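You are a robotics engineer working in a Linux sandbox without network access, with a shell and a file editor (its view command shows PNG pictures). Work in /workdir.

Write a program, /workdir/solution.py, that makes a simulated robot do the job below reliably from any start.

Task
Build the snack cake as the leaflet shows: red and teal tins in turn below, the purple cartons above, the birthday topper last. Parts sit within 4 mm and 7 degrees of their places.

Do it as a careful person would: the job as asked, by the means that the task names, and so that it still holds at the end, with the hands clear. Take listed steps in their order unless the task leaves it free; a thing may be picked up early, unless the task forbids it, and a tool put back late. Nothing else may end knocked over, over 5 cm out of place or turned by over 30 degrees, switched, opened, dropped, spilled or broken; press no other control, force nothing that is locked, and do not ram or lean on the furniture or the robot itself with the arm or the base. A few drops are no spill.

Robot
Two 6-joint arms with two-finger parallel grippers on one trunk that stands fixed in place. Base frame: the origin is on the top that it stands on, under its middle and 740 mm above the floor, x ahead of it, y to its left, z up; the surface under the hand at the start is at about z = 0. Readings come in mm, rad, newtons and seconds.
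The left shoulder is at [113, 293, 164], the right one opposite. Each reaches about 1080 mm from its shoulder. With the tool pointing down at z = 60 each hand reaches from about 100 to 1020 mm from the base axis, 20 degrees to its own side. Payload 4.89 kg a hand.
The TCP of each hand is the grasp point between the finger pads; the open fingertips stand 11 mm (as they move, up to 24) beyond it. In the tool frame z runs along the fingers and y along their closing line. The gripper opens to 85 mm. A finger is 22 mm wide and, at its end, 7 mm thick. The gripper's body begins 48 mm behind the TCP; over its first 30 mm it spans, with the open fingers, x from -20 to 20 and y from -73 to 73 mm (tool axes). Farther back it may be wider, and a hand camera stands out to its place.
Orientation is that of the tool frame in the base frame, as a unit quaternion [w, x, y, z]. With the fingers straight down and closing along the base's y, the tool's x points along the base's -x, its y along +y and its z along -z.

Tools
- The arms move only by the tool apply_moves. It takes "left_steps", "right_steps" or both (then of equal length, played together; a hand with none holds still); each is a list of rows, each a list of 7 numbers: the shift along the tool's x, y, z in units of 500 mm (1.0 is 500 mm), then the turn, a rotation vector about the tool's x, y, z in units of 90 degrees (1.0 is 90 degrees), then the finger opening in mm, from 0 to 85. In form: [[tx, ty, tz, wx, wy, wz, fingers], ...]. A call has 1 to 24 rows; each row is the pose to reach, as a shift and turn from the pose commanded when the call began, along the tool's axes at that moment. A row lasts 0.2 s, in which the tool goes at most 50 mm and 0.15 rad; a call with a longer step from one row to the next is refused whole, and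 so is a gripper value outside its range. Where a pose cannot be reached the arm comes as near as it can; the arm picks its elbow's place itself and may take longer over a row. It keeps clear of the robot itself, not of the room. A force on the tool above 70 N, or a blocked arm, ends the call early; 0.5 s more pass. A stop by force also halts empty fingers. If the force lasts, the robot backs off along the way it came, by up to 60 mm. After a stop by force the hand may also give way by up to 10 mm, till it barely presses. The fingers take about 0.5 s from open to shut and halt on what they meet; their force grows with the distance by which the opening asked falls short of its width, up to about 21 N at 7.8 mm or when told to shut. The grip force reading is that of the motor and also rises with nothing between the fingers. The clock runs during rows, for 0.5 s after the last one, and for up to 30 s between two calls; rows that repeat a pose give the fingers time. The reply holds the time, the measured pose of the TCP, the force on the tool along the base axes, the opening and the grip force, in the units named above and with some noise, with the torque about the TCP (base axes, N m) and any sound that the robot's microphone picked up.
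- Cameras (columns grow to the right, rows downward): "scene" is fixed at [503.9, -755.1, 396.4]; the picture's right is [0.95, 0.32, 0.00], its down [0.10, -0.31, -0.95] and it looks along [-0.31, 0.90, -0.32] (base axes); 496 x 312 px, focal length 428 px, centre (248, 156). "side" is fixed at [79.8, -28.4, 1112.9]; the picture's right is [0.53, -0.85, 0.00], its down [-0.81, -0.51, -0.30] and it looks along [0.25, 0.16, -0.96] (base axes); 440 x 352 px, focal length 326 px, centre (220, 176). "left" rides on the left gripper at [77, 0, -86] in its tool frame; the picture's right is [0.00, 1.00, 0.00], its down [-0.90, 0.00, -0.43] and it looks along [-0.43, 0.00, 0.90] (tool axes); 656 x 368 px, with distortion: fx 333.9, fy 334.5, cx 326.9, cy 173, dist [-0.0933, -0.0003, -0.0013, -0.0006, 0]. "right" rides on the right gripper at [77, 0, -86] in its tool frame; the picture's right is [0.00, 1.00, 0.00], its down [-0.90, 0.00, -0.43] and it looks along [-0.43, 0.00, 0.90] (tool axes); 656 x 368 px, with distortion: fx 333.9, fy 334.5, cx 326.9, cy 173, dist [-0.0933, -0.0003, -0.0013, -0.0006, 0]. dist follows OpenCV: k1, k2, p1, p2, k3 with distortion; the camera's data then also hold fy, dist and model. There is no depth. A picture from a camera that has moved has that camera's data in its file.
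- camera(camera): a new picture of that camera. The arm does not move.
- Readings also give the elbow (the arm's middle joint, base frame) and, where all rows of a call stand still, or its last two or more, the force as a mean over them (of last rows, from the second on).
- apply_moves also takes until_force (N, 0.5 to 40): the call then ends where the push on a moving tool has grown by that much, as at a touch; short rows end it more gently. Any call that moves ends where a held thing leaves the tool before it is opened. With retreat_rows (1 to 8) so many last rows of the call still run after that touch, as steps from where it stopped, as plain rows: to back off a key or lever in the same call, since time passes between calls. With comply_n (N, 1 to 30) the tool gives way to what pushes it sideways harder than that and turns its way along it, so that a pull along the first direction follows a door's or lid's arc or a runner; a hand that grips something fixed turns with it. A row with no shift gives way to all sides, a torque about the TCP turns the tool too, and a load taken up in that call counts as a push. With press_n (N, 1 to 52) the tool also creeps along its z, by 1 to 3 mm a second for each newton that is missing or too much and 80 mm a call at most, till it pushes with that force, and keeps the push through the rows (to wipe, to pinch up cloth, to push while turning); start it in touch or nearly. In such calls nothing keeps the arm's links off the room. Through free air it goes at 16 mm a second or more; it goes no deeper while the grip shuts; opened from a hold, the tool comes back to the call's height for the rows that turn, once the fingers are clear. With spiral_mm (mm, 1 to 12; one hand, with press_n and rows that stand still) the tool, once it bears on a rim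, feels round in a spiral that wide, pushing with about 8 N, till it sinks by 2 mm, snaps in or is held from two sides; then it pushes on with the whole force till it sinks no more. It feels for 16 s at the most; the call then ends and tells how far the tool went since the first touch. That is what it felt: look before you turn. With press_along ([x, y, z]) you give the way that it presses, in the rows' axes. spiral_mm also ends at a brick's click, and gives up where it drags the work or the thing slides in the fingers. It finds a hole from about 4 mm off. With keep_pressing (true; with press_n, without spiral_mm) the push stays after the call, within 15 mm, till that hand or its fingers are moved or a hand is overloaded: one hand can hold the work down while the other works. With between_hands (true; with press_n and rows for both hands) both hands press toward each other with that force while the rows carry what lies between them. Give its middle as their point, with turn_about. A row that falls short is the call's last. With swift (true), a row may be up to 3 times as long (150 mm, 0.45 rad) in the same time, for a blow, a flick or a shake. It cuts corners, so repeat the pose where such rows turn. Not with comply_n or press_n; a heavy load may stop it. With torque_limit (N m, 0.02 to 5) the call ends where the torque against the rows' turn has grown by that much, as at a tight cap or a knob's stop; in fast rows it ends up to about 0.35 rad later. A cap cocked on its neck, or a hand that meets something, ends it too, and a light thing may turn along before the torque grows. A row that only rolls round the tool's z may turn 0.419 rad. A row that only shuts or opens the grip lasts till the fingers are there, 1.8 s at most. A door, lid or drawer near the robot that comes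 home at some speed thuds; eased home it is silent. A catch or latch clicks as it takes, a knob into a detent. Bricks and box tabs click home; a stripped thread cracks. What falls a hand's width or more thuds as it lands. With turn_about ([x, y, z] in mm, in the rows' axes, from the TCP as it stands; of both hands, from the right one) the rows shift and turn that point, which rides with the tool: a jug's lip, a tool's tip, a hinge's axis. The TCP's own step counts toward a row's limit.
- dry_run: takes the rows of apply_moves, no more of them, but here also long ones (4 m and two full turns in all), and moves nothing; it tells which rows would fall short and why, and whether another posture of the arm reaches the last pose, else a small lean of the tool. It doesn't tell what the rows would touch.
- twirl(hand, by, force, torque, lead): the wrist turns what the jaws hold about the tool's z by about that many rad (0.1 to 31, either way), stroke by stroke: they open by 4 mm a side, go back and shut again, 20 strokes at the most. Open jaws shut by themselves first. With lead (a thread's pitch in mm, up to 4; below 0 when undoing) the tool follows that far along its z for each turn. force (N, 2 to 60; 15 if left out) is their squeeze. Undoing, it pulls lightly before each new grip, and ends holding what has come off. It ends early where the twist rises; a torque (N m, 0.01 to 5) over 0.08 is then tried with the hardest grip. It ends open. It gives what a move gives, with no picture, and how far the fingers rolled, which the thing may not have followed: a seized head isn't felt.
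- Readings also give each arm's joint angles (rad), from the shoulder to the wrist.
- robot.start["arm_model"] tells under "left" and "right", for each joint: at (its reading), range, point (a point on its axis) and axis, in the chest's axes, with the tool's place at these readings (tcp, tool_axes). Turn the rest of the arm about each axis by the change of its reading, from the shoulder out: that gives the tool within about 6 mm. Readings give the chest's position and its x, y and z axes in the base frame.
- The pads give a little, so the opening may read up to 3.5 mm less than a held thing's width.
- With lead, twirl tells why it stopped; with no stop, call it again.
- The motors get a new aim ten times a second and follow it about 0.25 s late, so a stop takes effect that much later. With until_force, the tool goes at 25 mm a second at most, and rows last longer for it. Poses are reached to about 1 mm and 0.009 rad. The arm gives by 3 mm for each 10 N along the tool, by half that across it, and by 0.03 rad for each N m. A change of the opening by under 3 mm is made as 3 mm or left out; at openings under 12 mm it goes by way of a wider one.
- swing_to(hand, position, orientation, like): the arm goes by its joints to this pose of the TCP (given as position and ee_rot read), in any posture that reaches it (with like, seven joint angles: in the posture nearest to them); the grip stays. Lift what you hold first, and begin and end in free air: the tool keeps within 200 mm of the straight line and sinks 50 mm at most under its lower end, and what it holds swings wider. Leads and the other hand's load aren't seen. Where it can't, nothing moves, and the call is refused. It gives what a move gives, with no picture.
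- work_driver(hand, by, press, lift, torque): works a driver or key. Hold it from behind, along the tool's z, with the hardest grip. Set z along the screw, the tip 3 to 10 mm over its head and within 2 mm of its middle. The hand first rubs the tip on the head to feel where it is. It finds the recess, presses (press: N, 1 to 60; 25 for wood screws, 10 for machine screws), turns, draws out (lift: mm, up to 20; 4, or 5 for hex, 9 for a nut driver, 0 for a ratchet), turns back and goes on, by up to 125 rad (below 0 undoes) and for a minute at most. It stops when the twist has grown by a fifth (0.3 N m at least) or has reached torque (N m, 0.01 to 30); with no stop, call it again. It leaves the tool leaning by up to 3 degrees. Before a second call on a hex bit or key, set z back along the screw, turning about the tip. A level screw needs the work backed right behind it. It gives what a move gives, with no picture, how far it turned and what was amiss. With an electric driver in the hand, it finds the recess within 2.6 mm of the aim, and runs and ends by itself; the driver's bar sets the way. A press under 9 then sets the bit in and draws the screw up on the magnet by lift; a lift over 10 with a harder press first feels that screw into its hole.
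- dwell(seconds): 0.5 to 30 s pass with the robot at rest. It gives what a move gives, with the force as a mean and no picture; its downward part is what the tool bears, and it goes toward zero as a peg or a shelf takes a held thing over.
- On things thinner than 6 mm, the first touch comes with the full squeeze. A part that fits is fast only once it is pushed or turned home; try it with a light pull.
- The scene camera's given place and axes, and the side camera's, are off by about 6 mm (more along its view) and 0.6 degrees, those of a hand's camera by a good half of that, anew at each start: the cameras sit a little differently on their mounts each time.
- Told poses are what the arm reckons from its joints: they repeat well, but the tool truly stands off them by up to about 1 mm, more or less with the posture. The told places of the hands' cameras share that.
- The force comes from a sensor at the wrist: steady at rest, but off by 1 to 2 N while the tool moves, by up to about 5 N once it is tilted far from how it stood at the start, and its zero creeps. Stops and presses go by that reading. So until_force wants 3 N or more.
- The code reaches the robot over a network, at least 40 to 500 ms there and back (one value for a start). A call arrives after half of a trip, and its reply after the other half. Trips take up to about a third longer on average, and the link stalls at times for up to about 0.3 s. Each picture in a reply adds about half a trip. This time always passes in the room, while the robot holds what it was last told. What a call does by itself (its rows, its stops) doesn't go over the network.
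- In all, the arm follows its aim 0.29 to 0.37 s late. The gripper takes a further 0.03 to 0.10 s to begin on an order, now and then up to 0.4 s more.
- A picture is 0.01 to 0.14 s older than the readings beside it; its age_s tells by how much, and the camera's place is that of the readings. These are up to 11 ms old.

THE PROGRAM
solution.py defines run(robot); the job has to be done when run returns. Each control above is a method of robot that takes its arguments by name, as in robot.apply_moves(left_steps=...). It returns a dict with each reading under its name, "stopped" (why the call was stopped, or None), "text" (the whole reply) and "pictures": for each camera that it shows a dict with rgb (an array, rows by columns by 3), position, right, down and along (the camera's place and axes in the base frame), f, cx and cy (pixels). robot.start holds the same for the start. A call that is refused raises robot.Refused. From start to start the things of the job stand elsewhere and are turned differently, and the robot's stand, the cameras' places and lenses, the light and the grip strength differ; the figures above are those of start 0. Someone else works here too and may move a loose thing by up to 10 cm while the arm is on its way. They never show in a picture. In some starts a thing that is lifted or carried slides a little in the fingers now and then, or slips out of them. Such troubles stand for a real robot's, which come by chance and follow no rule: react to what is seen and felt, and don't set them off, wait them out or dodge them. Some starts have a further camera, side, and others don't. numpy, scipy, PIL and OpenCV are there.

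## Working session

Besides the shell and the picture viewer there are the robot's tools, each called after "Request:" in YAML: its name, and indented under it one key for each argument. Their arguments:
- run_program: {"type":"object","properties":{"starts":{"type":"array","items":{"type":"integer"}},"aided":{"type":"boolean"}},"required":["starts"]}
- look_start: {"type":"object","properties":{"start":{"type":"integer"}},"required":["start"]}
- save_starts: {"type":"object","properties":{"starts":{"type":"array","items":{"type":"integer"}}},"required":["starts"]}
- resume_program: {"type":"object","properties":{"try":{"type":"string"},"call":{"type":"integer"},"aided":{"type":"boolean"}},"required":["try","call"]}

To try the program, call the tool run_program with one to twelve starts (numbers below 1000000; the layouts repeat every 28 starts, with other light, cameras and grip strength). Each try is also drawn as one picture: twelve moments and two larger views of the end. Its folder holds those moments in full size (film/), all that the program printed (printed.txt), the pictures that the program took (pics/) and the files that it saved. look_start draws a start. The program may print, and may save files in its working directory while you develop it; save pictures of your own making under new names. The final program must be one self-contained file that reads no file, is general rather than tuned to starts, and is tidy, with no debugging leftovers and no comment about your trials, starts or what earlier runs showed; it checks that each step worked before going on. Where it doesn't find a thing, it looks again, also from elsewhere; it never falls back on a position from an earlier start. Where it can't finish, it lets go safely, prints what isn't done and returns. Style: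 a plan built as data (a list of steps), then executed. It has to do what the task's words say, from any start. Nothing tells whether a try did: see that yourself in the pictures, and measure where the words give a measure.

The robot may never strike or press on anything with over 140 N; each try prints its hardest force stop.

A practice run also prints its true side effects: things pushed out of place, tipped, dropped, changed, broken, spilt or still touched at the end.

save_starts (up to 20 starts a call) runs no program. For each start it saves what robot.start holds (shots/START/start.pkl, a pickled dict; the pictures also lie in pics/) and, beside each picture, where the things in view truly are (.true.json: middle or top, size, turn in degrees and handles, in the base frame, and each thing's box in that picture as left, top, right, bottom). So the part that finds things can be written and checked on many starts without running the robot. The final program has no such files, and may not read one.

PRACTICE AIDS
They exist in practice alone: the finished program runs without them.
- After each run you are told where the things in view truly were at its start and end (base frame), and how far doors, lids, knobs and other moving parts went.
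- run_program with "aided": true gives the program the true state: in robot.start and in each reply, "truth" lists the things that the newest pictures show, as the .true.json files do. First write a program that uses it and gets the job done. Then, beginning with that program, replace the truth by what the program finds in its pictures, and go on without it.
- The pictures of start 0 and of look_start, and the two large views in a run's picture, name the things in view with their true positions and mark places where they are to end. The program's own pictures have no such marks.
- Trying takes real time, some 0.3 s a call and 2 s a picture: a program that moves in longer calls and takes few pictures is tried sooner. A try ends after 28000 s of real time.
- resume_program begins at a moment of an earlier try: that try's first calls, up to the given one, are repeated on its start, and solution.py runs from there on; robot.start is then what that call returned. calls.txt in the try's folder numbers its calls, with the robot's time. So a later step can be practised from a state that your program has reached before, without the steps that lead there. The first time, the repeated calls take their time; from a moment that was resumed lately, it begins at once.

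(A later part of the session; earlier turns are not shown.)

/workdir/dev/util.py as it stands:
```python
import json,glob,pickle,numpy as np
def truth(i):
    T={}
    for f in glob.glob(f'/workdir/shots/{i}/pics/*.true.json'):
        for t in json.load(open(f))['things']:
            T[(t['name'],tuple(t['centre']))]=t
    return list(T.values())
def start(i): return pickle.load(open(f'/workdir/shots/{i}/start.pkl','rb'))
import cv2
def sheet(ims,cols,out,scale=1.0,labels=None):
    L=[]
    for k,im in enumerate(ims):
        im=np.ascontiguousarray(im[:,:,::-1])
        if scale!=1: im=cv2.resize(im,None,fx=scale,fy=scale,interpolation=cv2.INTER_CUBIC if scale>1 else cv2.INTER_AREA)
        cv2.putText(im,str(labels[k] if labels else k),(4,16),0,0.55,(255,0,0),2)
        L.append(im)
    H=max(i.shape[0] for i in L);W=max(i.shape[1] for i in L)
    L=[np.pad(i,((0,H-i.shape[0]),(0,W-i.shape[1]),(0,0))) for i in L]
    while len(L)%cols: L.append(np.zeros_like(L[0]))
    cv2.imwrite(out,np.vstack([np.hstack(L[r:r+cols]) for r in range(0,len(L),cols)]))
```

```bash
cd /workdir && cat src/50_arm.py src/60_grips.py src/70_cell.py
```

```text
# ---------------------------------------------------------------- moving the arms

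ROOM_FROM, ROOM_TO = np.array([-330, -720, -99]), np.array([672, 1100, 690])
TRAVEL_ROOM, SNUG_ROOM, CLUTTER_HEIGHT = 14.0, 2.0, 102.0
LIMB_ROOM, SELF_ROOM = np.array([2.0, 4, 10, 10]), 12.0
FIRM_SQUEEZE, SOFT_SQUEEZE, FELT = 8.0, 3.0, 0.35
JOINT_WEIGHTS = np.array([50, 40, 30, 20, 20, 8])
AIM_GRAIN = np.array([0.6, 0.6, 0.6, 0.005, 0.005, 0.005])


class Trouble(Exception):
    """Something did not go as it should; the message says what."""


def nearest(solids, centres, radii, cap=40.0):
    """Distance, up to cap, of spheres (n, m, 3) with radii (m) from the nearest solid."""
    points, radii = centres.reshape(-1, 3), np.tile(radii, len(centres))
    gaps = np.full(len(points), cap)
    for solid in solids:
        extent = abs(solid.frame[:3, :3]) @ solid.half + cap
        near = np.flatnonzero(abs(points[:, 2] - solid.frame[2, 3]) < extent[2] + radii)
        near = near[(abs(points[near, :2] - solid.frame[:2, 3]) - extent[:2]).max(1) < radii[near]]
        gaps[near] = np.minimum(gaps[near], solid.distance(points[near]) - radii[near])
    return gaps.reshape(centres.shape[:2])


def stretch(start, goal):
    """Close-set postures on the joints' straight way from start to goal."""
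    return np.linspace(start, goal, int(abs(goal - start) @ JOINT_WEIGHTS) + 2)


def rod(a, b, radius):
    x, y, z = b - a
    turn = Rotation.from_euler("ZY", (math.atan2(y, x), math.atan2(math.hypot(x, y), z)))
    return drum(2 * radius, -radius, norm(b - a) + radius, at=pose(a, turn.as_matrix()))


class Arm:
    """One arm with its hand and camera. While it carries load, grip is the load's pose in it."""

    def __init__(self, cell, side):
        self.cell, self.side = cell, side
        self.linkage = Linkage(cell.reading["arm_model"][side], cell.reading["chest position"])
        self.camera, self.views, self.misses = Camera(), [], []
        self.aim, self.opening, self.span = self.pose, WIDE_OPEN, WIDE_OPEN
        self.load = self.grip = None

    def read(self, name):
        return np.array(self.cell.reading[f"{self.side}_{name}"], float)

    @property
    def pose(self):
        turn = Rotation.from_quat(np.roll(self.read("ee_rot"), -1))
        return pose(self.read("position"), turn.as_matrix())

    @property
    def joints(self):
        return np.delete(self.read("joint angles"), 2)

    @property
    def gap(self):
        return float(np.clip(self.read("finger_gap"), 0, WIDE_OPEN))

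    @property
    def other(self):
        return next(arm for arm in self.cell.arms if arm.side != self.side)

    def solids(self, q):
        tools, rods = self.linkage.layout(q)
        return ([rod(*ends, radius + SELF_ROOM) for ends, radius in zip(rods[0], ROD_RADII)]
                + [box(190, 180, -150, 35, at=tools[0] @ pose((20, 0, 0)))])

    def room(self, q, gap=None, cargo=None, ignore=None, alone=False, floor=0.0):
        """For each posture: the room between the hand, with its cargo points, and the things.

        It is negative where the arm would come too near anything else, or can't get there.
        With alone, the other arm is taken to have made way.
        """
        result, real = np.full(len(q), -99.0), ~np.isnan(q).any(1)
        if not real.any():
            return result
        tools, rods = self.linkage.layout(q[real])
        centres, radii, limb = rod_beads(rods)
        hand = hand_beads(self.span if gap is None else gap)
        if cargo is not None:
            hand = np.vstack([hand, np.c_[cargo, np.zeros(len(cargo))]])
        placed = hand[:, :3] @ tools[:, :3, :3].transpose(0, 2, 1) + tools[:, None, :3, 3]
        centres, radii = np.hstack([centres, placed]), np.r_[radii, hand[:, 3]]
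        limb = np.r_[limb, np.full(len(hand), HAND)]
        things = [solid for thing in self.cell.things if thing not in (ignore, self.load)
                  for solid in thing.solids("hull")]
        gaps = np.minimum(nearest(things, centres, radii),
                          centres[..., 2] - radii - floor * (limb == HAND))
        spare = [gaps[:, limb < HAND] - LIMB_ROOM[limb[limb < HAND]],
                 np.minimum(centres - ROOM_FROM, ROOM_TO - centres).min(2) - radii]
        other = self.other.linkage.foot + (
            [self.other.linkage.berth] if alone else self.other.solids(self.other.joints))
        for body, far in ((self.cell.fixtures + other, limb >= UPPER), (self.linkage.foot, limb >= WRIST)):
            spare.append(nearest(body, centres[:, far], radii[far]) - SELF_ROOM)
        for k in np.flatnonzero(ROD_LIMBS < WRIST):
            far = limb >= max(ROD_LIMBS[k] + 2, WRIST)
            apart = rod_distance(centres[:, far], rods[:, k, 0], rods[:, k, 1])
            spare.append(apart - radii[far] - ROD_RADII[k] - SELF_ROOM)
        spare = np.hstack(spare).min(1)
        result[real] = np.where(spare < 0, spare, gaps[:, limb == HAND].min(1))
        return result

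    def cargo(self):
        if self.load is None:
            return None
        return carried(self.grip, np.vstack([s.skin() for s in self.load.kind.hull]))

    def travel_room(self, q):
        """The room for travelling, which is done above anything that may stand on the table."""
        return self.room(q, cargo=self.cargo(), floor=CLUTTER_HEIGHT)

    def advance(self, start, goal):
        """The postures on the joints' straight way from start to goal, as far as it is free."""
        q = stretch(start, goal)
        room = self.travel_room(q)
        escape = room[0] - 1 + np.arange(len(q)) if room[0] < 0 else np.inf
        blocked = room < np.minimum(TRAVEL_ROOM, escape)
        blocked |= np.isnan(self.linkage.joints(self.linkage.layout(q)[0])).any(1)
        return q[:blocked.argmax()] if blocked.any() else q

    def joins(self, start, goal):
        way = self.advance(start, goal)
        return len(way) > 0 and np.allclose(way[-1], goal)

    def detour(self, starts, goals):
        """Postures that lead from one of starts to one of goals, by two growing random trees."""
        rng, trees = np.random.default_rng(0), ([[q] for q in starts], [[q] for q in goals])

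        def grow(tree, target):
            path = min(tree, key=lambda p: abs(p[-1] - target) @ JOINT_WEIGHTS)
            way = self.advance(path[-1], target)
            if len(way) > 1:
                tree.append(path + [way[-1] if np.allclose(way[-1], target) else way[len(way) // 2]])
                return tree[-1]
            return path

        for k in range(300):
            target = starts[-1] + rng.random(6) * (goals[-1] - starts[-1]) + rng.normal(0, 0.4, 6)
            one = grow(trees[k % 2], target)
            two = grow(trees[1 - k % 2], one[-1])
            if np.allclose(one[-1], two[-1]):
                path = (one + two[-2::-1])[::-1 if k % 2 else 1]
                for index in range(len(path) - 2, 0, -1):
                    if self.joins(path[index - 1], path[index + 1]):
                        del path[index]
                return path
        raise Trouble(f"the {self.side} arm has no free way")

    def exits(self, start):
        """Postures straight above or else behind a pose, from which the hand can travel."""
        for way, cargo in ((UP, None), (-start[:3, 2], self.cargo())):
            q = self.linkage.joints([shifted(start, far * way) for far in range(0, 330, 10)])
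            room = self.room(q, cargo=cargo)
            passable = np.cumprod((room >= np.minimum(SNUG_ROOM, room[0] - 1 + np.arange(len(q))))
                                  & (room > -99)) > 0
            free = q[passable & (self.travel_room(q) >= TRAVEL_ROOM)]
            if len(free):
                return free
        return q[:1] if -99 < room[0] < 0 else q[:0]

    def free_pans(self):
        """The range through which the shoulder can turn without brushing a thing."""
        q = np.tile(self.joints, (120, 1))
        q[:, 0] = np.linspace(*self.linkage.limits[0], len(q))
        centres, radii, limb = rod_beads(self.linkage.layout(q)[1])
        things = [solid for thing in self.cell.things for solid in thing.solids("hull")]
        low = limb == SHOULDER
        shut = q[nearest(things, centres[:, low], radii[low]).min(1) < LIMB_ROOM[SHOULDER], 0]
        now = self.joints[0]
        return max(shut[shut < now - 0.06], default=-9), min(shut[shut > now + 0.06], default=9)

    def route(self, start, goal):
        """Legs between two poses: straight out, across by the joints, and straight in."""
        starts, goals = self.exits(start), self.exits(goal)
        if not (len(starts) and len(goals)):
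            raise Trouble(f"the {self.side} arm can't reach")
        heights = [self.linkage.layout(q)[0][:, 2, 3] for q in (starts, goals)]
        for height in (0, max(heights[0][0], heights[1][0]), 220, 270, 320, 360):
            path = [q[abs(z - height).argmin()] for q, z in zip((starts, goals), heights)]
            if self.joins(*path):
                break
        else:
            path = self.detour(starts[::3], goals[::3])
        legs = [list(self.linkage.layout(stretch(a, b))[0]) for a, b in zip(path, path[1:])]
        return [between(start, legs[0][0]), *legs, between(legs[-1][-1], goal)]

    def play(self, poses, **options):
        """Runs one row for each pose; returns why the call was stopped, if it was."""
        steps = [change(pose(), inverse(self.aim) @ T) for T in poses]
        rows = [[*map(float, np.r_[s[:3] / 500, s[3:] / (np.pi / 2)]), max(float(self.opening), 0.0)]
                for s in steps]
        self.cell.reading = self.cell.robot.apply_moves(**{self.side + "_steps": rows}, **options)
        stopped = self.cell.reading["stopped"]
        self.aim = self.pose if stopped or "press_n" in options else poses[-1]
        return stopped

    def follow(self, legs, pace=42.0, **options):
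        """Goes along legs of close-set poses, coming to rest at the end of each."""
        rows, last = [], self.aim
        for leg in legs:
            if len(leg) < 2 or abs(change(leg[0], leg[-1]) * (1, 1, 1, 99, 99, 99)).max() < 0.01:
                continue
            for here, ahead in zip(leg, leg[1:]):
                step = change(last, ahead)
                if norm(step[:3]) > pace or norm(step[3:]) > 0.14:
                    rows, last = rows + [here], here
            rows, last = rows + [leg[-1]] * 3, leg[-1]
        for k in range(0, len(rows), 21):
            stopped = self.play(rows[k:k + 21], **options)
            if stopped:
                raise Trouble(f"the {self.side} arm was stopped: {stopped}")
        off = change(self.pose, self.aim)
        self.aim = nudged(self.pose, np.clip(off, -AIM_GRAIN, AIM_GRAIN))
        if norm(off[:3]) > 4 or norm(off[3:]) > 0.04:
            self.misses.append(last)
            raise Trouble(f"the {self.side} arm fell short")

    def go(self, goal):
        self.follow(self.route(self.aim, goal))

    def open_among(self, poses):
        return np.array(poses)[self.travel_room(self.linkage.joints(poses)) >= TRAVEL_ROOM]

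    def go_to_any(self, goals):
        """Goes to the first of the poses that is free and has a free way."""
        for goal in self.open_among(goals)[:4]:
            try:
                legs = self.route(self.aim, goal)
            except Trouble:
                continue
            return self.follow(legs)
        raise Trouble(f"the {self.side} arm has no free place to go")

    def make_way(self, poses):
        """Goes up and aside if it is near where the other arm will be at these tool poses."""
        busy = self.other.linkage.joints([*poses, self.other.aim])
        busy = busy[~np.isnan(busy).any(1)]
        busy = [*busy, *(busy + np.roll(busy, 1, 0)) / 2]
        solids = [solid for q in busy for solid in self.other.solids(q)]
        out = 90 * np.sign(self.linkage.shoulder[1])
        goals = [pose((*self.linkage.shoulder[:2], 330)) @ around(radius, out * share)
                 @ pose(turn=TOOL_DOWN) for radius in (400, 500) for share in np.arange(-0.2, 1.1, 0.15)]
        q = np.vstack([self.joints, self.linkage.joints(goals)])
        centres, radii, _ = rod_beads(self.linkage.layout(np.nan_to_num(q))[1])
        hand = np.array([T[:3, 3] for T in [self.aim] + goals])[:, None]
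        apart = nearest(solids, np.hstack([centres, hand]), np.r_[radii, 100], 150).min(1)
        merit = apart - 30 * abs(q - q[0])[:, 0]
        if apart[0] < 120 and np.nanmax(merit[1:]) > merit[0]:
            self.go_to_any([goals[k] for k in np.argsort(-merit[1:])])

    def glide(self, goal, pace=25.0, **options):
        self.follow([between(self.aim, goal, min(8.0, pace / 2))], pace, **options)

    def fingers(self, opening):
        self.opening = opening
        self.play([self.aim] * 2)
        self.span = self.gap

    def close_on(self, width, soft):
        """Grips what is between the fingers; a soft thing is touched first, then squeezed."""
        if soft:
            for under in (1.0, 1.3, 1.6, 2.0, 2.4, 2.8):
                self.fingers(width - under)
                log("touch", self.gap, self.read("grasp_force"))
                if self.read("grasp_force") > FELT:
                    self.fingers(self.opening - SOFT_SQUEEZE)
                    break
                self.fingers(width + 4)
        else:
            self.fingers(width - FIRM_SQUEEZE)
        log("gap", self.gap, self.read("grasp_force"))
        if not self.holds() or abs(self.gap + 1 - width) > 3.5:
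            raise Trouble("the fingers did not close on it")

    def holds(self):
        return self.read("grasp_force") > 1.5 and self.gap > max(self.opening, 0) + 0.5

    def outlook(self):
        """A view with nothing but the fingers in it, to judge where to look from."""
        picture = self.cell.robot.start["pictures"][self.side]
        return View(picture, self.camera, self.gap, np.zeros((0, 4)))

    def look(self):
        """Takes a picture with this hand's camera."""
        beads = []
        for arm in self.cell.arms:
            centres, radii, _ = rod_beads(arm.linkage.layout(arm.joints)[1])
            beads.append(np.c_[centres[0], radii + 8])
        hand = hand_beads(self.other.gap)
        beads.append(np.c_[carried(self.other.pose, hand[:, :3]), hand[:, 3] + 8])
        picture = self.cell.robot.camera(camera=self.side)["pictures"][self.side]
        self.views.append(View(picture, self.camera, self.gap, np.vstack(beads)))
        if self.load:
            self.load.pose = self.views[-1].tool @ self.grip
        return self.views[-1]
# ---------------------------------------------------------------- choosing grips

SPARE_OPENING = 14.0


@dataclass
class Grasp:
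    """A way to take a thing: tool is the tool's pose in the thing's frame."""
    cost: float
    arm: Arm
    thing: Thing
    tool: np.ndarray
    width: float
    seat: np.ndarray = None


def alike(kind):
    """The turns about its z that leave a kind looking the same."""
    return [pose(turn=spin("z", a)) for a in range(0, 360, int(kind.period) or 15)]


def holds(kind, tilt):
    """(cost, tool pose in the thing's frame, width) of the holds with this tilt, either way."""
    for (turn, width, height), lean_by, back in itertools.product(
            kind.holds, {tilt, -tilt}, (0, 5, 10)):
        tool = pose((0, 0, height), spin("z", turn) @ TOOL_DOWN @ spin("y", lean_by))
        tool = tool @ pose((0, 0, PAD_LENGTH / 2 - fingertip(width) - back))
        yield (tilt + 3 * abs(lean_by - kind.tilt)) / 15 + back / 5, tool, width


def strain(arm, tools, width, thing, pans):
    """How awkward it is to stand at each tool pose and to work the fingers there."""
    tools = np.array(tools)
    q = arm.linkage.joints(tools)
    q[(q[:, 0] < pans[0]) | (q[:, 0] > pans[1])] = np.nan
    room = arm.room(q, width + SPARE_OPENING, alone=True)
    left = room >= SNUG_ROOM
    room[left] = np.minimum(room[left], arm.room(q[left], width, ignore=thing, alone=True))
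    cost = 12 / np.maximum(room, 1) + (q[:, 5] / 2.2) ** 4 + (q[:, 2] - 1.8) ** 2
    cost += np.maximum(-tools[:, 1, 3] * np.sign(arm.linkage.shoulder[1]), 0) / 150
    for miss in arm.misses:
        cost += 20 * (norm((tools - miss)[:, :3] * (1, 1, 1, 0.02), axis=(1, 2)) < 0.8)
    return np.where(room >= SNUG_ROOM, cost, np.inf)


def grasps(arms, thing, seat):
    """The ways for one of the arms to take a thing and to set it on seat, the best first."""
    kind, found = thing.kind, []
    turns, pans = alike(kind), {arm: arm.free_pans() for arm in arms}
    swing = np.array([[abs(wrapped(heading(seat @ b) - heading(thing.pose @ a))) for b in turns]
                      for a in turns])
    swing = swing / 180 + 20 * kind.faced * (swing > 90)
    for tilt in range(0, 90, 15):
        for (cost, tool, width), arm in itertools.product(holds(kind, tilt), arms):
            taking = strain(arm, [thing.pose @ t @ tool for t in turns], width, thing, pans[arm])
            if taking.min() == np.inf:
                continue
            setting = strain(arm, [seat @ t @ tool for t in turns], width, None, pans[arm])
            total = cost + taking[:, None] + setting + swing
            a, b = np.unravel_index(total.argmin(), total.shape)
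            if total[a, b] < np.inf:
                found.append(Grasp(total[a, b], arm, thing, turns[a] @ tool, width,
                                   seat @ turns[b] @ inverse(turns[a])))
        found.sort(key=lambda grasp: grasp.cost)
        while found and found[0].cost < 3 + min(cost for cost, _, _ in holds(kind, tilt + 15)):
            yield found.pop(0)
    yield from found
# ---------------------------------------------------------------- looking at the table

STAND = Kind("mast foot", MAST_FOOT, MAST_FOOT, None, 360)
UNSEEN = Kind("unseen", [], [box(240, 1700, 0, 285, at=pose((580, 200, 0)))], None, 360)


def aimed(point, distance, slant, turn):
    """The tool pose whose camera has point in its clearest part, slant off the vertical."""
    looking = spin("z", turn) @ TOOL_DOWN @ spin("y", 16 - slant)
    ray = spin("y", -16) @ UP
    return pose(point - looking @ (CAMERA[:3, 3] + distance * ray), looking)


class Cell:
    """The robot, and what it knows of the things on the table.

    lost lists the things that have to be found: their kind, and where they last were if known.
    """

    def __init__(self, robot, kinds):
        self.robot, self.reading = robot, robot.start
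        self.things, self.lost = [Thing(STAND, pose())], [Thing(kind, None) for kind in kinds]
        self.fixtures = [MAST] + [drum(100, -50, 50, at=pose(picture["position"]))
                                  for name, picture in robot.start["pictures"].items()
                                  if name not in ("left", "right")]
        self.arms = [Arm(self, side) for side in ("left", "right")]
        self.random = np.random.default_rng(0)

    def all(self, kind):
        return [thing for thing in self.things if thing.kind is kind]

    def nearest_arm(self, point):
        return min(self.arms, key=lambda arm: norm(arm.linkage.shoulder - point))

    def lose(self, thing):
        self.things.remove(thing)
        self.lost.append(thing)

    def detect(self, views, fallen):
        """Finds lost things in the views, the large ones first."""
        absent = []
        for thing in sorted(self.lost, key=lambda t: -t.kind.tell.half.max()):
            found = thing.kind not in absent and find(thing.kind, views, self.things, fallen)
            if not found:
                absent.append(thing.kind)
                continue
            thing.pose = found.pose
            self.lost.remove(thing)
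            self.things.append(thing)
            if thing.kind is TOPPER and lean(thing.pose) < 20:
                self.things = [other for other in self.things if other.kind is not HOLDER]
                self.things.append(Thing(HOLDER, shifted(thing.pose, -TOPPER.foot * UP)))

    def scout(self, spots, interest):
        """Takes the picture that shows most of the interesting spots; lowers their interest."""
        offers = []
        for arm in self.arms:
            low, high = np.clip(arm.free_pans(), *np.clip(arm.linkage.limits[0], -1.6, 1.1))
            q = self.random.uniform((low, -0.8, 1.2, -0.7, 1.05, -2.4), (high, 0.4, 2.3, 0.7, 2.1, 2.4), (500, 6))
            q[:, 3] += q[:, 1] + q[:, 2]
            outlook = arm.outlook()
            for goal in arm.open_among(arm.linkage.layout(q)[0])[:120]:
                shown = outlook.imagined(goal).clarity(spots)
                travel = abs(arm.linkage.joints(goal)[0] - arm.joints) @ JOINT_WEIGHTS
                offers.append((shown @ interest / (400 + travel), arm, goal, shown))
        for _, arm, goal, shown in sorted(offers, key=lambda offer: -offer[0])[:12]:
            try:
                legs = arm.route(arm.aim, goal)
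            except Trouble:
                continue
            arm.follow(legs)
            view = arm.look()
            interest *= 1 - 0.7 * view.clarity(spots) - 0.2 * shown
            return view
        raise Trouble("there is no place to look from")

    def survey(self):
        """The first look round. The shoulders stay put, as a thing may stand in their way."""
        unseen, spots = Thing(UNSEEN, pose()), table_grid(25)
        limits = [arm.linkage.limits.copy() for arm in self.arms]
        self.things.append(unseen)
        for arm in self.arms:
            arm.linkage.limits[0] = arm.joints[0] + (-0.03, 0.03)
        hands = np.mean([arm.aim[:3, 3] for arm in self.arms], 0) * (0.5, 1, 0)
        interest = np.exp(-(norm((spots - hands) * (1.5, 1, 0), axis=1) / 700) ** 2)
        views = []
        for count in (8, 3, 3):
            views += [self.scout(spots, interest) for _ in range(count)]
            for arm in self.arms:
                arm.camera.balance(arm.views or [arm.look()])
            self.things.remove(unseen)
            self.detect(views, False)
            self.things.append(unseen)
            if not self.lost:
                break
        if self.all(LEAFLET):
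            self.things.remove(unseen)
        for arm, saved in zip(self.arms, limits):
            arm.linkage.limits = saved

    def search(self):
        """Looks for the lost things, first where they last were and then all over the table."""
        spots, views = table_grid(25), []
        interest = np.full(len(spots), 0.01)
        for thing in self.lost:
            if thing.pose is not None:
                interest += 1 / (1 + (norm((spots - thing.pose[:3, 3])[:, :2], axis=1) / 130) ** 4)
        for count in (1, 1, 2, 3, 4, 4):
            views += [self.scout(spots, interest) for _ in range(count)]
            for view in views[-count:]:
                self.review(view)
            self.detect(views[-8:], True)
            if not self.lost:
                return
        raise Trouble("can't find the " + " or the ".join(thing.kind.name for thing in self.lost))

    def review(self, view, near=None):
        """Notes which parts have left their places, and measures those near a point anew."""
        for thing in list(self.things):
            if not thing.kind.holds or any(thing is arm.load for arm in self.arms):
                continue
            if near is not None and norm((thing.pose[:3, 3] - near)[:2]) < 150:
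                trial = copy.copy(thing)
                share, count = fit([trial], [view], [t for t in self.things if t is not thing], reach=14)
                log("  see", thing.kind.name, (share, count), change(thing.pose, trial.pose))
                if share > 0.5 and count > 30:
                    thing.pose = trial.pose
                    continue
            if is_gone(thing, view, self.things):
                log("gone", thing.kind.name, thing.pose[:3, 3])
                self.lose(thing)

    def vantage(self, arm, thing, near):
        """A picture of a thing from a pose above near that shows much of it."""
        offsets = itertools.product((0, -50, 50, 110), (0, -60, 60, -120, 120), (0, 40, 90, 130))
        ahead = spin("z", heading(near @ pose(turn=spin("z", 90))) - 90)
        goals, merits = arm.open_among([shifted(near, ahead @ by) for by in offsets]), []
        outlook = arm.outlook()
        for goal in goals:
            if arm.load:
                arm.load.pose = goal @ arm.grip
            points = outlook.imagined(goal).edges(thing, self.things)[0]
            merits.append(math.log(len(points) + 1) - norm(change(near, goal)[:3]) / 150)
        arm.go_to_any(goals[np.argsort(merits)[::-1]])
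        return arm.look()

    def calibrate(self, arm):
        """Learns how a camera sits on its hand, by turning the hand over a large part."""
        large = [t for t in self.things if t.kind.tell in (BOARD.tell, MIDDLE_TIER.tell)]
        target = min(large, key=lambda t: abs(norm(t.pose[:3, 3] - arm.linkage.shoulder) - 520))
        x, y, _ = target.pose[:3, 3] - arm.linkage.shoulder
        above = target.pose[:3, 3] + 145 * UP
        goals = [pose(above + rise * UP, spin("z", math.degrees(math.atan2(y, x)) + turn) @ TOOL_DOWN)
                 for turn, rise in ((0, 110), (-115, 0), (0, 0), (115, 0))]
        arm.other.make_way(goals)
        views = []
        for goal in goals:
            try:
                arm.go_to_any([shifted(goal, rise * UP) for rise in (0, 40, 80)])
                views.append(arm.look())
            except Trouble as trouble:
                log("no look", trouble)
        for reach in (8, 5):
            score = fit(large + self.all(TOP_TIER), views + arm.views[:4], self.things, ON_TABLE / 2,
                        reach=reach, mount_slack=MOUNT_SLACK)
        log("mount", arm.side, score, np.round(change(pose(), arm.camera.mount) * (1, 1, 1, 1e3, 1e3, 1e3), 1))
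```

```bash
cd /workdir && cat src/80_plan.py src/90_build.py dev/x_aid.py dev/load.py dev/t_plan.py
```

```text
# ---------------------------------------------------------------- the plan

@dataclass(eq=False)
class Step:
    """Set a part on its base. seat: its pose in the base's frame; depth: how far it goes in.

    Steps of one stage may come in any order. Once it sits, part is the part in the board's frame.
    """
    stage: int
    kind: Kind
    base: Kind
    seat: np.ndarray
    depth: float
    part: Thing = None


def make_plan():
    return [
        Step(1, PILLAR, BOARD, pose(16 * UP), 22),
        *(Step(2, TEAL_TIN if k % 2 else RED_TIN, BOARD, around(68, angle, 16), 12)
          for k, angle in enumerate(TIN_ANGLES)),
        Step(3, MIDDLE_TIER, PILLAR, pose(91 * UP), 13),
        *(Step(4, CARTON, MIDDLE_TIER, around(50, angle, 6) @ around(0, 90), 10)
          for angle in CARTON_ANGLES),
        Step(5, TOP_TIER, MIDDLE_TIER, pose(70 * UP), 13),
        Step(6, TOPPER, TOP_TIER, pose(21 * UP), 23),
    ]
# ---------------------------------------------------------------- building

IN_HAND = np.array([4, 0.3, 4, 0.004, 0.08, 0.008])
IN_SOCKET = np.array([0.8, 0.8, 0.5, 0.003, 0.003, 0.02])
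ON_CAKE = np.array([3, 3, 2, 0.03, 0.03, 0.05])
CAKE_SLACK = np.array([3, 3, 1, 0, 0, 0.04])
TOUCH, MAX_SETBACKS = 4.0, 20


class Builder:
    def __init__(self, robot, plan):
        self.cell = Cell(robot, [LEAFLET, BOARD] + [step.kind for step in plan])
        self.plan, self.parts, self.cake = plan, [Thing(BOARD, pose())], self.cell.lost[1]

    def base(self, step):
        return next(part for part in self.parts if part.kind is step.base)

    def seat(self, step):
        return self.cake.pose @ self.base(step).pose @ step.seat

    def prepare(self):
        cell = self.cell
        cell.survey()
        if cell.lost:
            cell.search()
        for arm in cell.arms:
            cell.calibrate(arm)
        if self.cake.pose[1, 0] > 0:
            self.cake.pose = self.cake.pose @ pose(turn=spin("z", 180))

    # -- choosing

    def first_workable(self, things, seat):
        """The best grasp that brings one of the things to a seat, or None.

        A thing that a shoulder could get in the way of is preferred.
        """
        shoulder = self.cell.nearest_arm(self.cake.pose[:3, 3]).linkage.shoulder

        def rank(grasp):
            x, y, _ = (grasp.thing.pose[:3, 3] - shoulder) * np.sign(shoulder)
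            return grasp.cost - 6 * max(math.atan2(y, x), 0)

        offers = heapq.merge(*(grasps(self.cell.arms, thing, seat) for thing in things), key=rank)
        return next(filter(self.has_way, itertools.islice(offers, 12)), None)

    def has_way(self, grasp):
        arm, thing = grasp.arm, grasp.thing
        taking, setting = thing.pose @ grasp.tool, grasp.seat @ grasp.tool
        arm.other.make_way([taking, setting])
        trial = copy.copy(arm)
        try:
            trial.span = grasp.width + SPARE_OPENING
            trial.route(arm.aim, taking)
            trial.span = grasp.width
            trial.load, trial.grip = thing, inverse(grasp.tool)
            trial.route(taking, setting)
        except Trouble:
            return False
        return True

    def free_spots(self, thing):
        """Upright poses on open table, out of the shoulders' way, for putting a thing aside."""
        cell, spots = self.cell, table_grid(30)
        solids = [s for other in cell.things if other is not thing for s in other.solids("hull")]
        room = nearest(solids, spots[:, None] + 20 * UP, np.zeros(1), 200)[:, 0] - thing.kind.tell.half[0]
        reach = np.array([norm(spots - arm.linkage.shoulder * (1, 1, 0), axis=1) for arm in cell.arms])
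        known = [t.pose[1, 3] for t in cell.things + [thing] if t.kind.holds or t is self.cake]
        usable = ((room > 25) & (reach.min(0) > 260) & (spots[:, 0] > 120) & (spots[:, 0] < 520)
                  & (spots[:, 1] > min(*known, -300)) & (spots[:, 1] < max(*known, 300)))
        merit = np.minimum(room, 80) - 0.2 * np.maximum(reach.max(0) - 650, 0) - 0.02 * reach.max(0)
        chosen = []
        for k in np.flatnonzero(usable)[np.argsort(-merit[usable])]:
            if all(norm(spots[k] - spot) > 90 for spot in [*chosen, thing.pose[:3, 3]]):
                chosen.append(spots[k])
        return [pose(spot) for spot in chosen[:4]]

    def hindrances(self, step):
        """Parts whose moving would open a way to do a step."""
        cell = self.cell
        wanted = cell.all(step.kind)
        hubs = [t.pose[:3, 3] for t in wanted] + [arm.linkage.shoulder for arm in cell.arms]
        for thing in sorted(cell.things, key=lambda t: norm(hubs - t.pose[:3, 3], axis=1).min()):
            if thing.kind.holds and thing not in wanted:
                cell.things.remove(thing)
                helps = any(next(grasps(cell.arms, t, self.seat(step)), None) for t in wanted)
                cell.things.append(thing)
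                if helps:
                    yield thing

    def choose(self, steps):
        """A step and a grasp for it; failing that, no step and a grasp that puts a part aside."""
        shoulder = self.cell.nearest_arm(self.cake.pose[:3, 3]).linkage.shoulder
        steps = sorted(steps, key=lambda step: -norm(self.seat(step)[:3, 3] - shoulder))
        for step in steps:
            grasp = self.first_workable(self.cell.all(step.kind), self.seat(step))
            if grasp:
                return step, grasp
        for thing in itertools.chain(self.hindrances(steps[0]), self.cell.all(steps[0].kind)):
            for spot in self.free_spots(thing) if thing.kind is not TOPPER else ():
                grasp = self.first_workable([thing], spot)
                if grasp:
                    return None, grasp
        raise Trouble(f"no arm can bring the {steps[0].kind.name} to its place")

    # -- taking

    def take(self, grasp):
        arm, thing, cell = grasp.arm, grasp.thing, self.cell
        arm.fingers(grasp.width + SPARE_OPENING)
        view = cell.vantage(arm, thing, thing.pose @ grasp.tool @ pose(-70 * UP))
        cell.review(view, thing.pose[:3, 3])
        if cell.lost:
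            raise Trouble("a part has been moved")
        tool = thing.pose @ grasp.tool
        if strain(arm, [tool], grasp.width, thing, arm.free_pans())[0] == np.inf:
            raise Trouble("there is no room for the fingers")
        legs = arm.route(arm.aim, tool)
        arm.follow(legs[:-1])
        arm.follow(legs[-1:], 12, until_force=6)
        cell.review(arm.look(), thing.pose[:3, 3])
        if thing in cell.lost or norm(change(tool, thing.pose @ grasp.tool)[:3]) > 4:
            raise Trouble("the part is not between the fingers")
        arm.close_on(grasp.width, thing.kind.soft)
        arm.load, arm.grip = thing, inverse(grasp.tool)

    # -- setting down

    def check_load(self, arm, view):
        before = arm.grip
        score = fit([arm.load], [view], self.cell.things, IN_HAND, view.tool, reach=24)
        arm.grip = inverse(view.tool) @ arm.load.pose
        log("  load", score, change(pose(), arm.grip @ inverse(before)))

    def check_cake(self, step, view):
        """Measures where the cake stands, and then the step's base on it."""
        cake, base, before = self.cake, self.base(step), self.cake.pose
        share, count = fit([cake], [view], self.cell.things, CAKE_SLACK)
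        log("  cake", (share, count), change(before, cake.pose))
        if count < 40 or share < 0.4:
            cake.pose = before
        if count > 100 and share < 0.25:
            self.cell.lose(cake)
            raise Trouble("the cake has been moved")
        if base.kind is not BOARD:
            rest = Thing(assembly([part for part in self.parts if part is not base]), cake.pose)
            trial = Thing(base.kind, cake.pose @ base.pose)
            scene = [rest] + [thing for thing in self.cell.things if thing is not cake]
            share, count = fit([trial], [view], scene, IN_SOCKET, reach=5)
            log("  base", (share, count), change(cake.pose @ base.pose, trial.pose))
            if count > 40 and share > 0.5:
                base.pose = inverse(cake.pose) @ trial.pose
                cake.kind = assembly(self.parts)

    def lower(self, arm, seat, depth, feel):
        """Lowers the load from above its seat till it bears; returns whether it went in."""
        def tool(height):
            return shifted(seat, height * UP) @ inverse(arm.grip)

        def height():
            return (arm.pose @ arm.grip)[2, 3] - seat[2, 3]

        arm.glide(tool(depth + 3), until_force=TOUCH)
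        log("  aim", change(arm.pose @ arm.grip, tool(depth + 3) @ arm.grip))
        stopped = arm.play(between(arm.aim, tool(-4), 2.0)[1:], until_force=TOUCH)
        log("  touch", bool(stopped), height(), arm.read("force"), arm.read("moment"))
        if height() > 4 and feel and arm.holds():
            down = [float(x) for x in arm.aim[:3, :3].T @ -UP]
            stopped = arm.play([arm.aim] * 3, press_n=5, spiral_mm=4, press_along=down)
            log("  spiral", stopped, height(), arm.read("force"), self.cell.reading["text"][-200:])
        if not arm.holds():
            raise Trouble("the part slipped out of the fingers")
        return height() < 4

    def let_go(self, arm):
        arm.fingers(arm.gap + SPARE_OPENING)
        arm.load = None

    def insert(self, step, grasp):
        arm, cell, thing = grasp.arm, self.cell, grasp.thing
        turn = around(0, heading(inverse(self.seat(step)) @ grasp.seat))
        if step.kind.period:
            turn = min(alike(step.kind), key=lambda t: abs(wrapped(heading(t) - heading(turn))))

        def above(height):
            return shifted(self.seat(step) @ turn, (step.depth + height) * UP) @ inverse(arm.grip)

        for attempt in range(4):
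            view = cell.vantage(arm, self.cake, above(18))
            self.check_load(arm, view)
            self.check_cake(step, view)
            arm.go(above(6))
            view = arm.look()
            self.check_load(arm, view)
            self.check_cake(step, view)
            if self.lower(arm, self.seat(step) @ turn, step.depth, attempt > 0):
                break
        else:
            raise Trouble(f"the {step.kind.name} does not go into its place")
        self.let_go(arm)
        thing.pose = seat = self.seat(step) @ turn
        view = cell.vantage(arm, thing, arm.aim @ pose(-60 * UP))
        share, count = fit([thing], [view], cell.things, ON_CAKE)
        off = change(seat, thing.pose)
        log("  placed", (share, count), off)
        if count > 30 and share < 0.25:
            cell.lose(thing)
            raise Trouble(f"the {step.kind.name} did not stay in its place")
        if norm(off[:3]) > 4 or norm(off[3:]) > 0.11:
            raise Trouble(f"the {step.kind.name} does not sit right")
        step.part = Thing(step.kind, self.base(step).pose @ step.seat @ turn)
        self.parts.append(step.part)
        cell.things.remove(thing)
        self.cake.kind = assembly(self.parts)

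    def put_down(self, arm, seat):
        """Stands the load on the table."""
        view = self.cell.vantage(arm, Thing(BOARD, seat), shifted(seat, 60 * UP) @ inverse(arm.grip))
        self.check_load(arm, view)
        arm.go(shifted(seat, 10 * UP) @ inverse(arm.grip))
        if not self.lower(arm, seat, 4, False):
            raise Trouble("something is in the way on the table")
        arm.load.pose = seat
        self.let_go(arm)

    def unload(self, arm):
        """Frees a hand after a setback: a part that it still holds is stood on the table."""
        if arm.load and not arm.holds():
            arm.load.pose = arm.pose @ arm.grip
            self.cell.lose(arm.load)
            arm.load = None
        if not arm.load:
            if arm.holds():
                self.let_go(arm)
            return
        seats = [spot @ around(0, heading(arm.pose @ arm.grip) + turn) @ pose(arm.load.kind.foot * UP)
                 for spot in self.free_spots(arm.load) for turn in (0, 45, -45, 90, -90, 180)]
        tools = [seat @ inverse(arm.grip) for seat in seats]
        costs = strain(arm, tools, arm.gap, None, arm.free_pans())
        if not len(seats) or costs.min() == np.inf:
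            raise Trouble("there is no place to put the part down")
        arm.other.make_way([tools[costs.argmin()]])
        self.put_down(arm, seats[costs.argmin()])

    # -- the whole job

    def open_steps(self):
        todo = [step for step in self.plan if not step.part]
        return [step for step in todo if step.stage == todo[0].stage]

    def advance(self):
        """Does the next step, or what has to be done to make it possible."""
        cell = self.cell
        for arm in cell.arms:
            self.unload(arm)
        if cell.lost:
            cell.search()
        step, grasp = self.choose(self.open_steps())
        log("==", grasp.thing.kind.name, bool(step), grasp.arm.side, grasp.cost, 180 - lean(grasp.tool), cell.reading["clock"])
        self.take(grasp)
        if step:
            self.insert(step, grasp)
        else:
            self.put_down(grasp.arm, grasp.seat)
        return bool(step)

    def build(self):
        self.prepare()
        setbacks = 0
        while self.open_steps() and setbacks < MAX_SETBACKS:
            try:
                setbacks += not self.advance()
            except Trouble as trouble:
                log("TROUBLE", trouble)
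                setbacks += 1


def run(robot):
    Builder(robot, make_plan()).build()
import pickle, traceback, time
np.set_printoptions(precision=2,suppress=True,linewidth=170)
def log(*a):
    def f(x):
        if isinstance(x,np.ndarray) and x.shape==(6,): return '['+' '.join('%.1f'%v for v in np.r_[x[:3],np.degrees(x[3:])])+']'
        if isinstance(x,tuple): return '/'.join(f(y) for y in x)
        return '%.2f'%x if isinstance(x,float) else str(x)
    LOG.append(' '.join(map(f,a)))
LOG=[];TRUTH={};VIEWS=[]
NAMES={'round cake board':BOARD,'square pillar':PILLAR,'red wafer roll tin':RED_TIN,'teal wafer roll tin':TEAL_TIN,'middle tier':MIDDLE_TIER,'plum drop carton':CARTON,'top tier':TOP_TIER,'birthday topper':TOPPER,'topper holder':HOLDER,'leaflet':LEAFLET}
class Spy:
    def __init__(s,r): s.r=r;s.start=r.start;s.Refused=r.Refused;s.note(r.start)
    def note(s,x):
        for t in x.get('truth') or []:
            if not any(n==t['name'] and norm(np.subtract(c,t['centre']))<15 for n,c in TRUTH): TRUTH[t['name'],tuple(t['centre'])]=t
        return x
    def __getattr__(s,n): return lambda **k:s.note(getattr(s.r,n)(**k))
def _detect(self):
    for t in TRUTH.values():
        k=NAMES.get(t['name'])
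        if k is None: continue
        T=pose((*t['centre'][:2],5 if k is TOPPER else 0),spin('z',t.get('yaw',0)))
        if k is LEAFLET: T=T@pose(turn=spin('z',90))@pose((-96.5,0,0))
        if k is BOARD and T[1,0]>0: T=T@pose(turn=spin('z',180))
        self.things.append(Thing(k,T))
    log('survey',len(TRUTH),self.reading['clock'])
    pickle.dump(list(TRUTH.values()),open('truth.pkl','wb'))
if 'detect' not in vars(Cell): Cell.detect=_detect
_look=Arm.look
def _look2(self):
    v=_look(self);VIEWS.append(dict(side=self.side,told=v.told,rgb=v.rgb,free=np.packbits(v.free),focal=v.focal,centre=v.centre,dist=v.dist,mount=v.camera.mount,gain=v.camera.gain,things=[(t.kind.name,t.pose,t is self.load) for t in self.cell.things]));LOG.append(f'#{len(VIEWS)-1}');return v
Arm.look=_look2
_run=run
def _alarm(*a): raise KeyboardInterrupt('watchdog')
def run(robot):
    import signal
    try: signal.signal(signal.SIGALRM,_alarm);signal.alarm(3000)
    except Exception as e: LOG.append('no watchdog '+str(e))
    try: _run(Spy(robot))
    except BaseException: LOG.append(traceback.format_exc()[-900:]);print(LOG[-1][-200:])
    finally:
        open('log.txt','w').write('\n'.join(LOG).replace('\n#',' #')+'\n');pickle.dump(VIEWS,open('views.pkl','wb'))
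import glob,pickle,time,sys,os
for _f in sorted(glob.glob('/workdir/src/[0-9]*.py')): exec(compile(open(_f).read(),_f,'exec'))
sys.path.insert(0,'/workdir/dev')
from util import truth,start,sheet
np.set_printoptions(precision=2,suppress=True,linewidth=170)
NAMES={'round cake board':BOARD,'square pillar':PILLAR,'red wafer roll tin':RED_TIN,'teal wafer roll tin':TEAL_TIN,'middle tier':MIDDLE_TIER,'plum drop carton':CARTON,'top tier':TOP_TIER,'birthday topper':TOPPER,'topper holder':HOLDER,'leaflet':LEAFLET}
def things_of(tr):
    out=[]
    for t in tr:
        k=NAMES.get(t['name'])
        if k is None: continue
        T=pose((*t['centre'][:2],5 if k is TOPPER else 0),spin('z',t.get('yaw',0)))
        if k is LEAFLET: T=T@pose(turn=spin('z',90))@pose((-96.5,0,0))
        out.append(Thing(k,T))
    return out
def overlay(v,things,scene,z=3,crop=True):
    im=cv2.resize(v.rgb,None,fx=z,fy=z,interpolation=cv2.INTER_CUBIC);im[cv2.resize(v.free,None,fx=z,fy=z)==0]//=2;Q=[]
    for t in things:
        p,a,ti=v.edges(t,scene)
        if not len(p): continue
        o,f=peaks(v.profiles(p,a,ti,2),2);q=((v.pixels(p)+.5)*z).astype(int);Q.append(q)
        for x,g in zip(q,f&(abs(o)<1)): cv2.circle(im,x,1,(0,255,0) if g else (255,0,255),-1)
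    if crop and Q:
        q=np.vstack(Q);a=np.maximum(q.min(0)-20,0);b=q.max(0)+20;im=im[a[1]:b[1],a[0]:b[0]]
    return im
KINDS={k.name:k for k in list(NAMES.values())+[STAND,UNSEEN]};KINDS["cake"]=BOARD
def views_of(run):
    d=glob.glob(f'/workdir/runs/{run:03d}_*')[0] if isinstance(run,int) else run
    out=[]
    for r in pickle.load(open(d+'/views.pkl','rb')):
        v=View.__new__(View);v.__dict__.update({k:r[k] for k in('side','told','rgb','focal','centre','dist')});v.tool=v.told@inverse(CAMERA)
        v.free=np.unpackbits(r['free']).reshape(v.rgb.shape[:2]);v.camera=Camera(r['mount'],r['gain']);v.things=[Thing(KINDS[n],T) for n,T,h in r['things']];v.load=next((t for t,x in zip(v.things,r['things']) if x[2]),None);out.append(v)
    return out
from load import *
import load
exec(open('why.py').read())
class Fake:
    class Refused(Exception): pass
    def __init__(s,i):
        s.start=start(i);s.r=dict(s.start);s.n=0;s.rows=0
    def apply_moves(s,**kw):
        for a in s.cell.arms:
            rows=kw.get(a.side+'_steps')
            if rows is None: continue
            r=np.array(rows[-1]);T=a.pose@nudged(pose(),np.r_[r[:3]*500,r[3:6]*np.pi/2]);q=a.linkage.joints(T)[0];s.n+=1;s.rows+=len(rows)
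            P=[pose()]+[nudged(pose(),np.r_[np.array(x[:3])*500,np.array(x[3:6])*np.pi/2]) for x in rows]
            for A,B in zip(P,P[1:]): d=change(A,B);assert norm(d[:3])<=50 and norm(d[3:])<=.15,d
            s.r={**s.r,a.side+'_position':T[:3,3],a.side+'_ee_rot':np.roll(Rotation.from_matrix(T[:3,:3]).as_quat(),1),a.side+'_joint angles':np.insert(q,2,0),a.side+'_finger_gap':r[6],'stopped':None}
        return s.r
OUT=[]
def log(*a):
    if a[0]=='==': OUT.append(f"{a[1][:3]}{'' if a[2] else '>'}{a[3][0].upper()}{a[5]:.0f}/{a[4]:.0f}")
    elif a[0] in('TROUBLE','no look'): OUT.append(f'[{a[1]}]')
load.log=log;load.fit=lambda *a,**k:(1.0,100);load.MAX_SETBACKS=4
def look(self):
    v=self.outlook().imagined(self.aim);v.tool=self.aim
    if self.load: self.load.pose=self.aim@self.grip
    return v
Arm.look=look;Cell.review=lambda *a:None;Arm.close_on=lambda s,w,soft:s.fingers(w);Arm.holds=lambda s:bool(s.load)
def lower(self,arm,seat,depth,feel): arm.glide(seat@inverse(arm.grip));return True
Builder.lower=lower
def layout(i):
    T=things_of(truth(i));one=lambda k:next(t for t in T if t.kind is k);b=one(BOARD)
    if i==9: T.append(Thing(CARTON,pose((148,241,0),spin('z',89))))
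    if not any(t.kind is HOLDER for t in T): T.append(Thing(HOLDER,shifted(one(TOPPER).pose,-5*UP)))
    if not any(t.kind is LEAFLET for t in T):
        pts=np.vstack([x.skin() for t in T for x in t.solids('hull')])
        for dx,dy in itertools.product((505,535),(0,-30,30,-60,60,-100,100,-150,150,-300)):
            L=Thing(LEAFLET,pose((dx,b.pose[1,3]+dy,0)))
            if min(x.distance(pts).min() for x in L.solids('hull'))>15: break
        T.append(L)
    return T
def builder(i):
    r=Fake(i);B=Builder(r,make_plan());c=r.cell=B.cell;T=layout(i);c.things+=T;c.lost=[];B.cake=next(t for t in T if t.kind is BOARD);c.survey=lambda:None;return B
if __name__=='__main__':
  for i in map(int,sys.argv[1:]):
    B=builder(i);t0=time.time();OUT.clear();B.build()
    print(i,'OK' if not B.open_steps() else 'FAIL',*OUT,f'{time.time()-t0:.0f}s',B.cell.robot.rows,flush=True)
```

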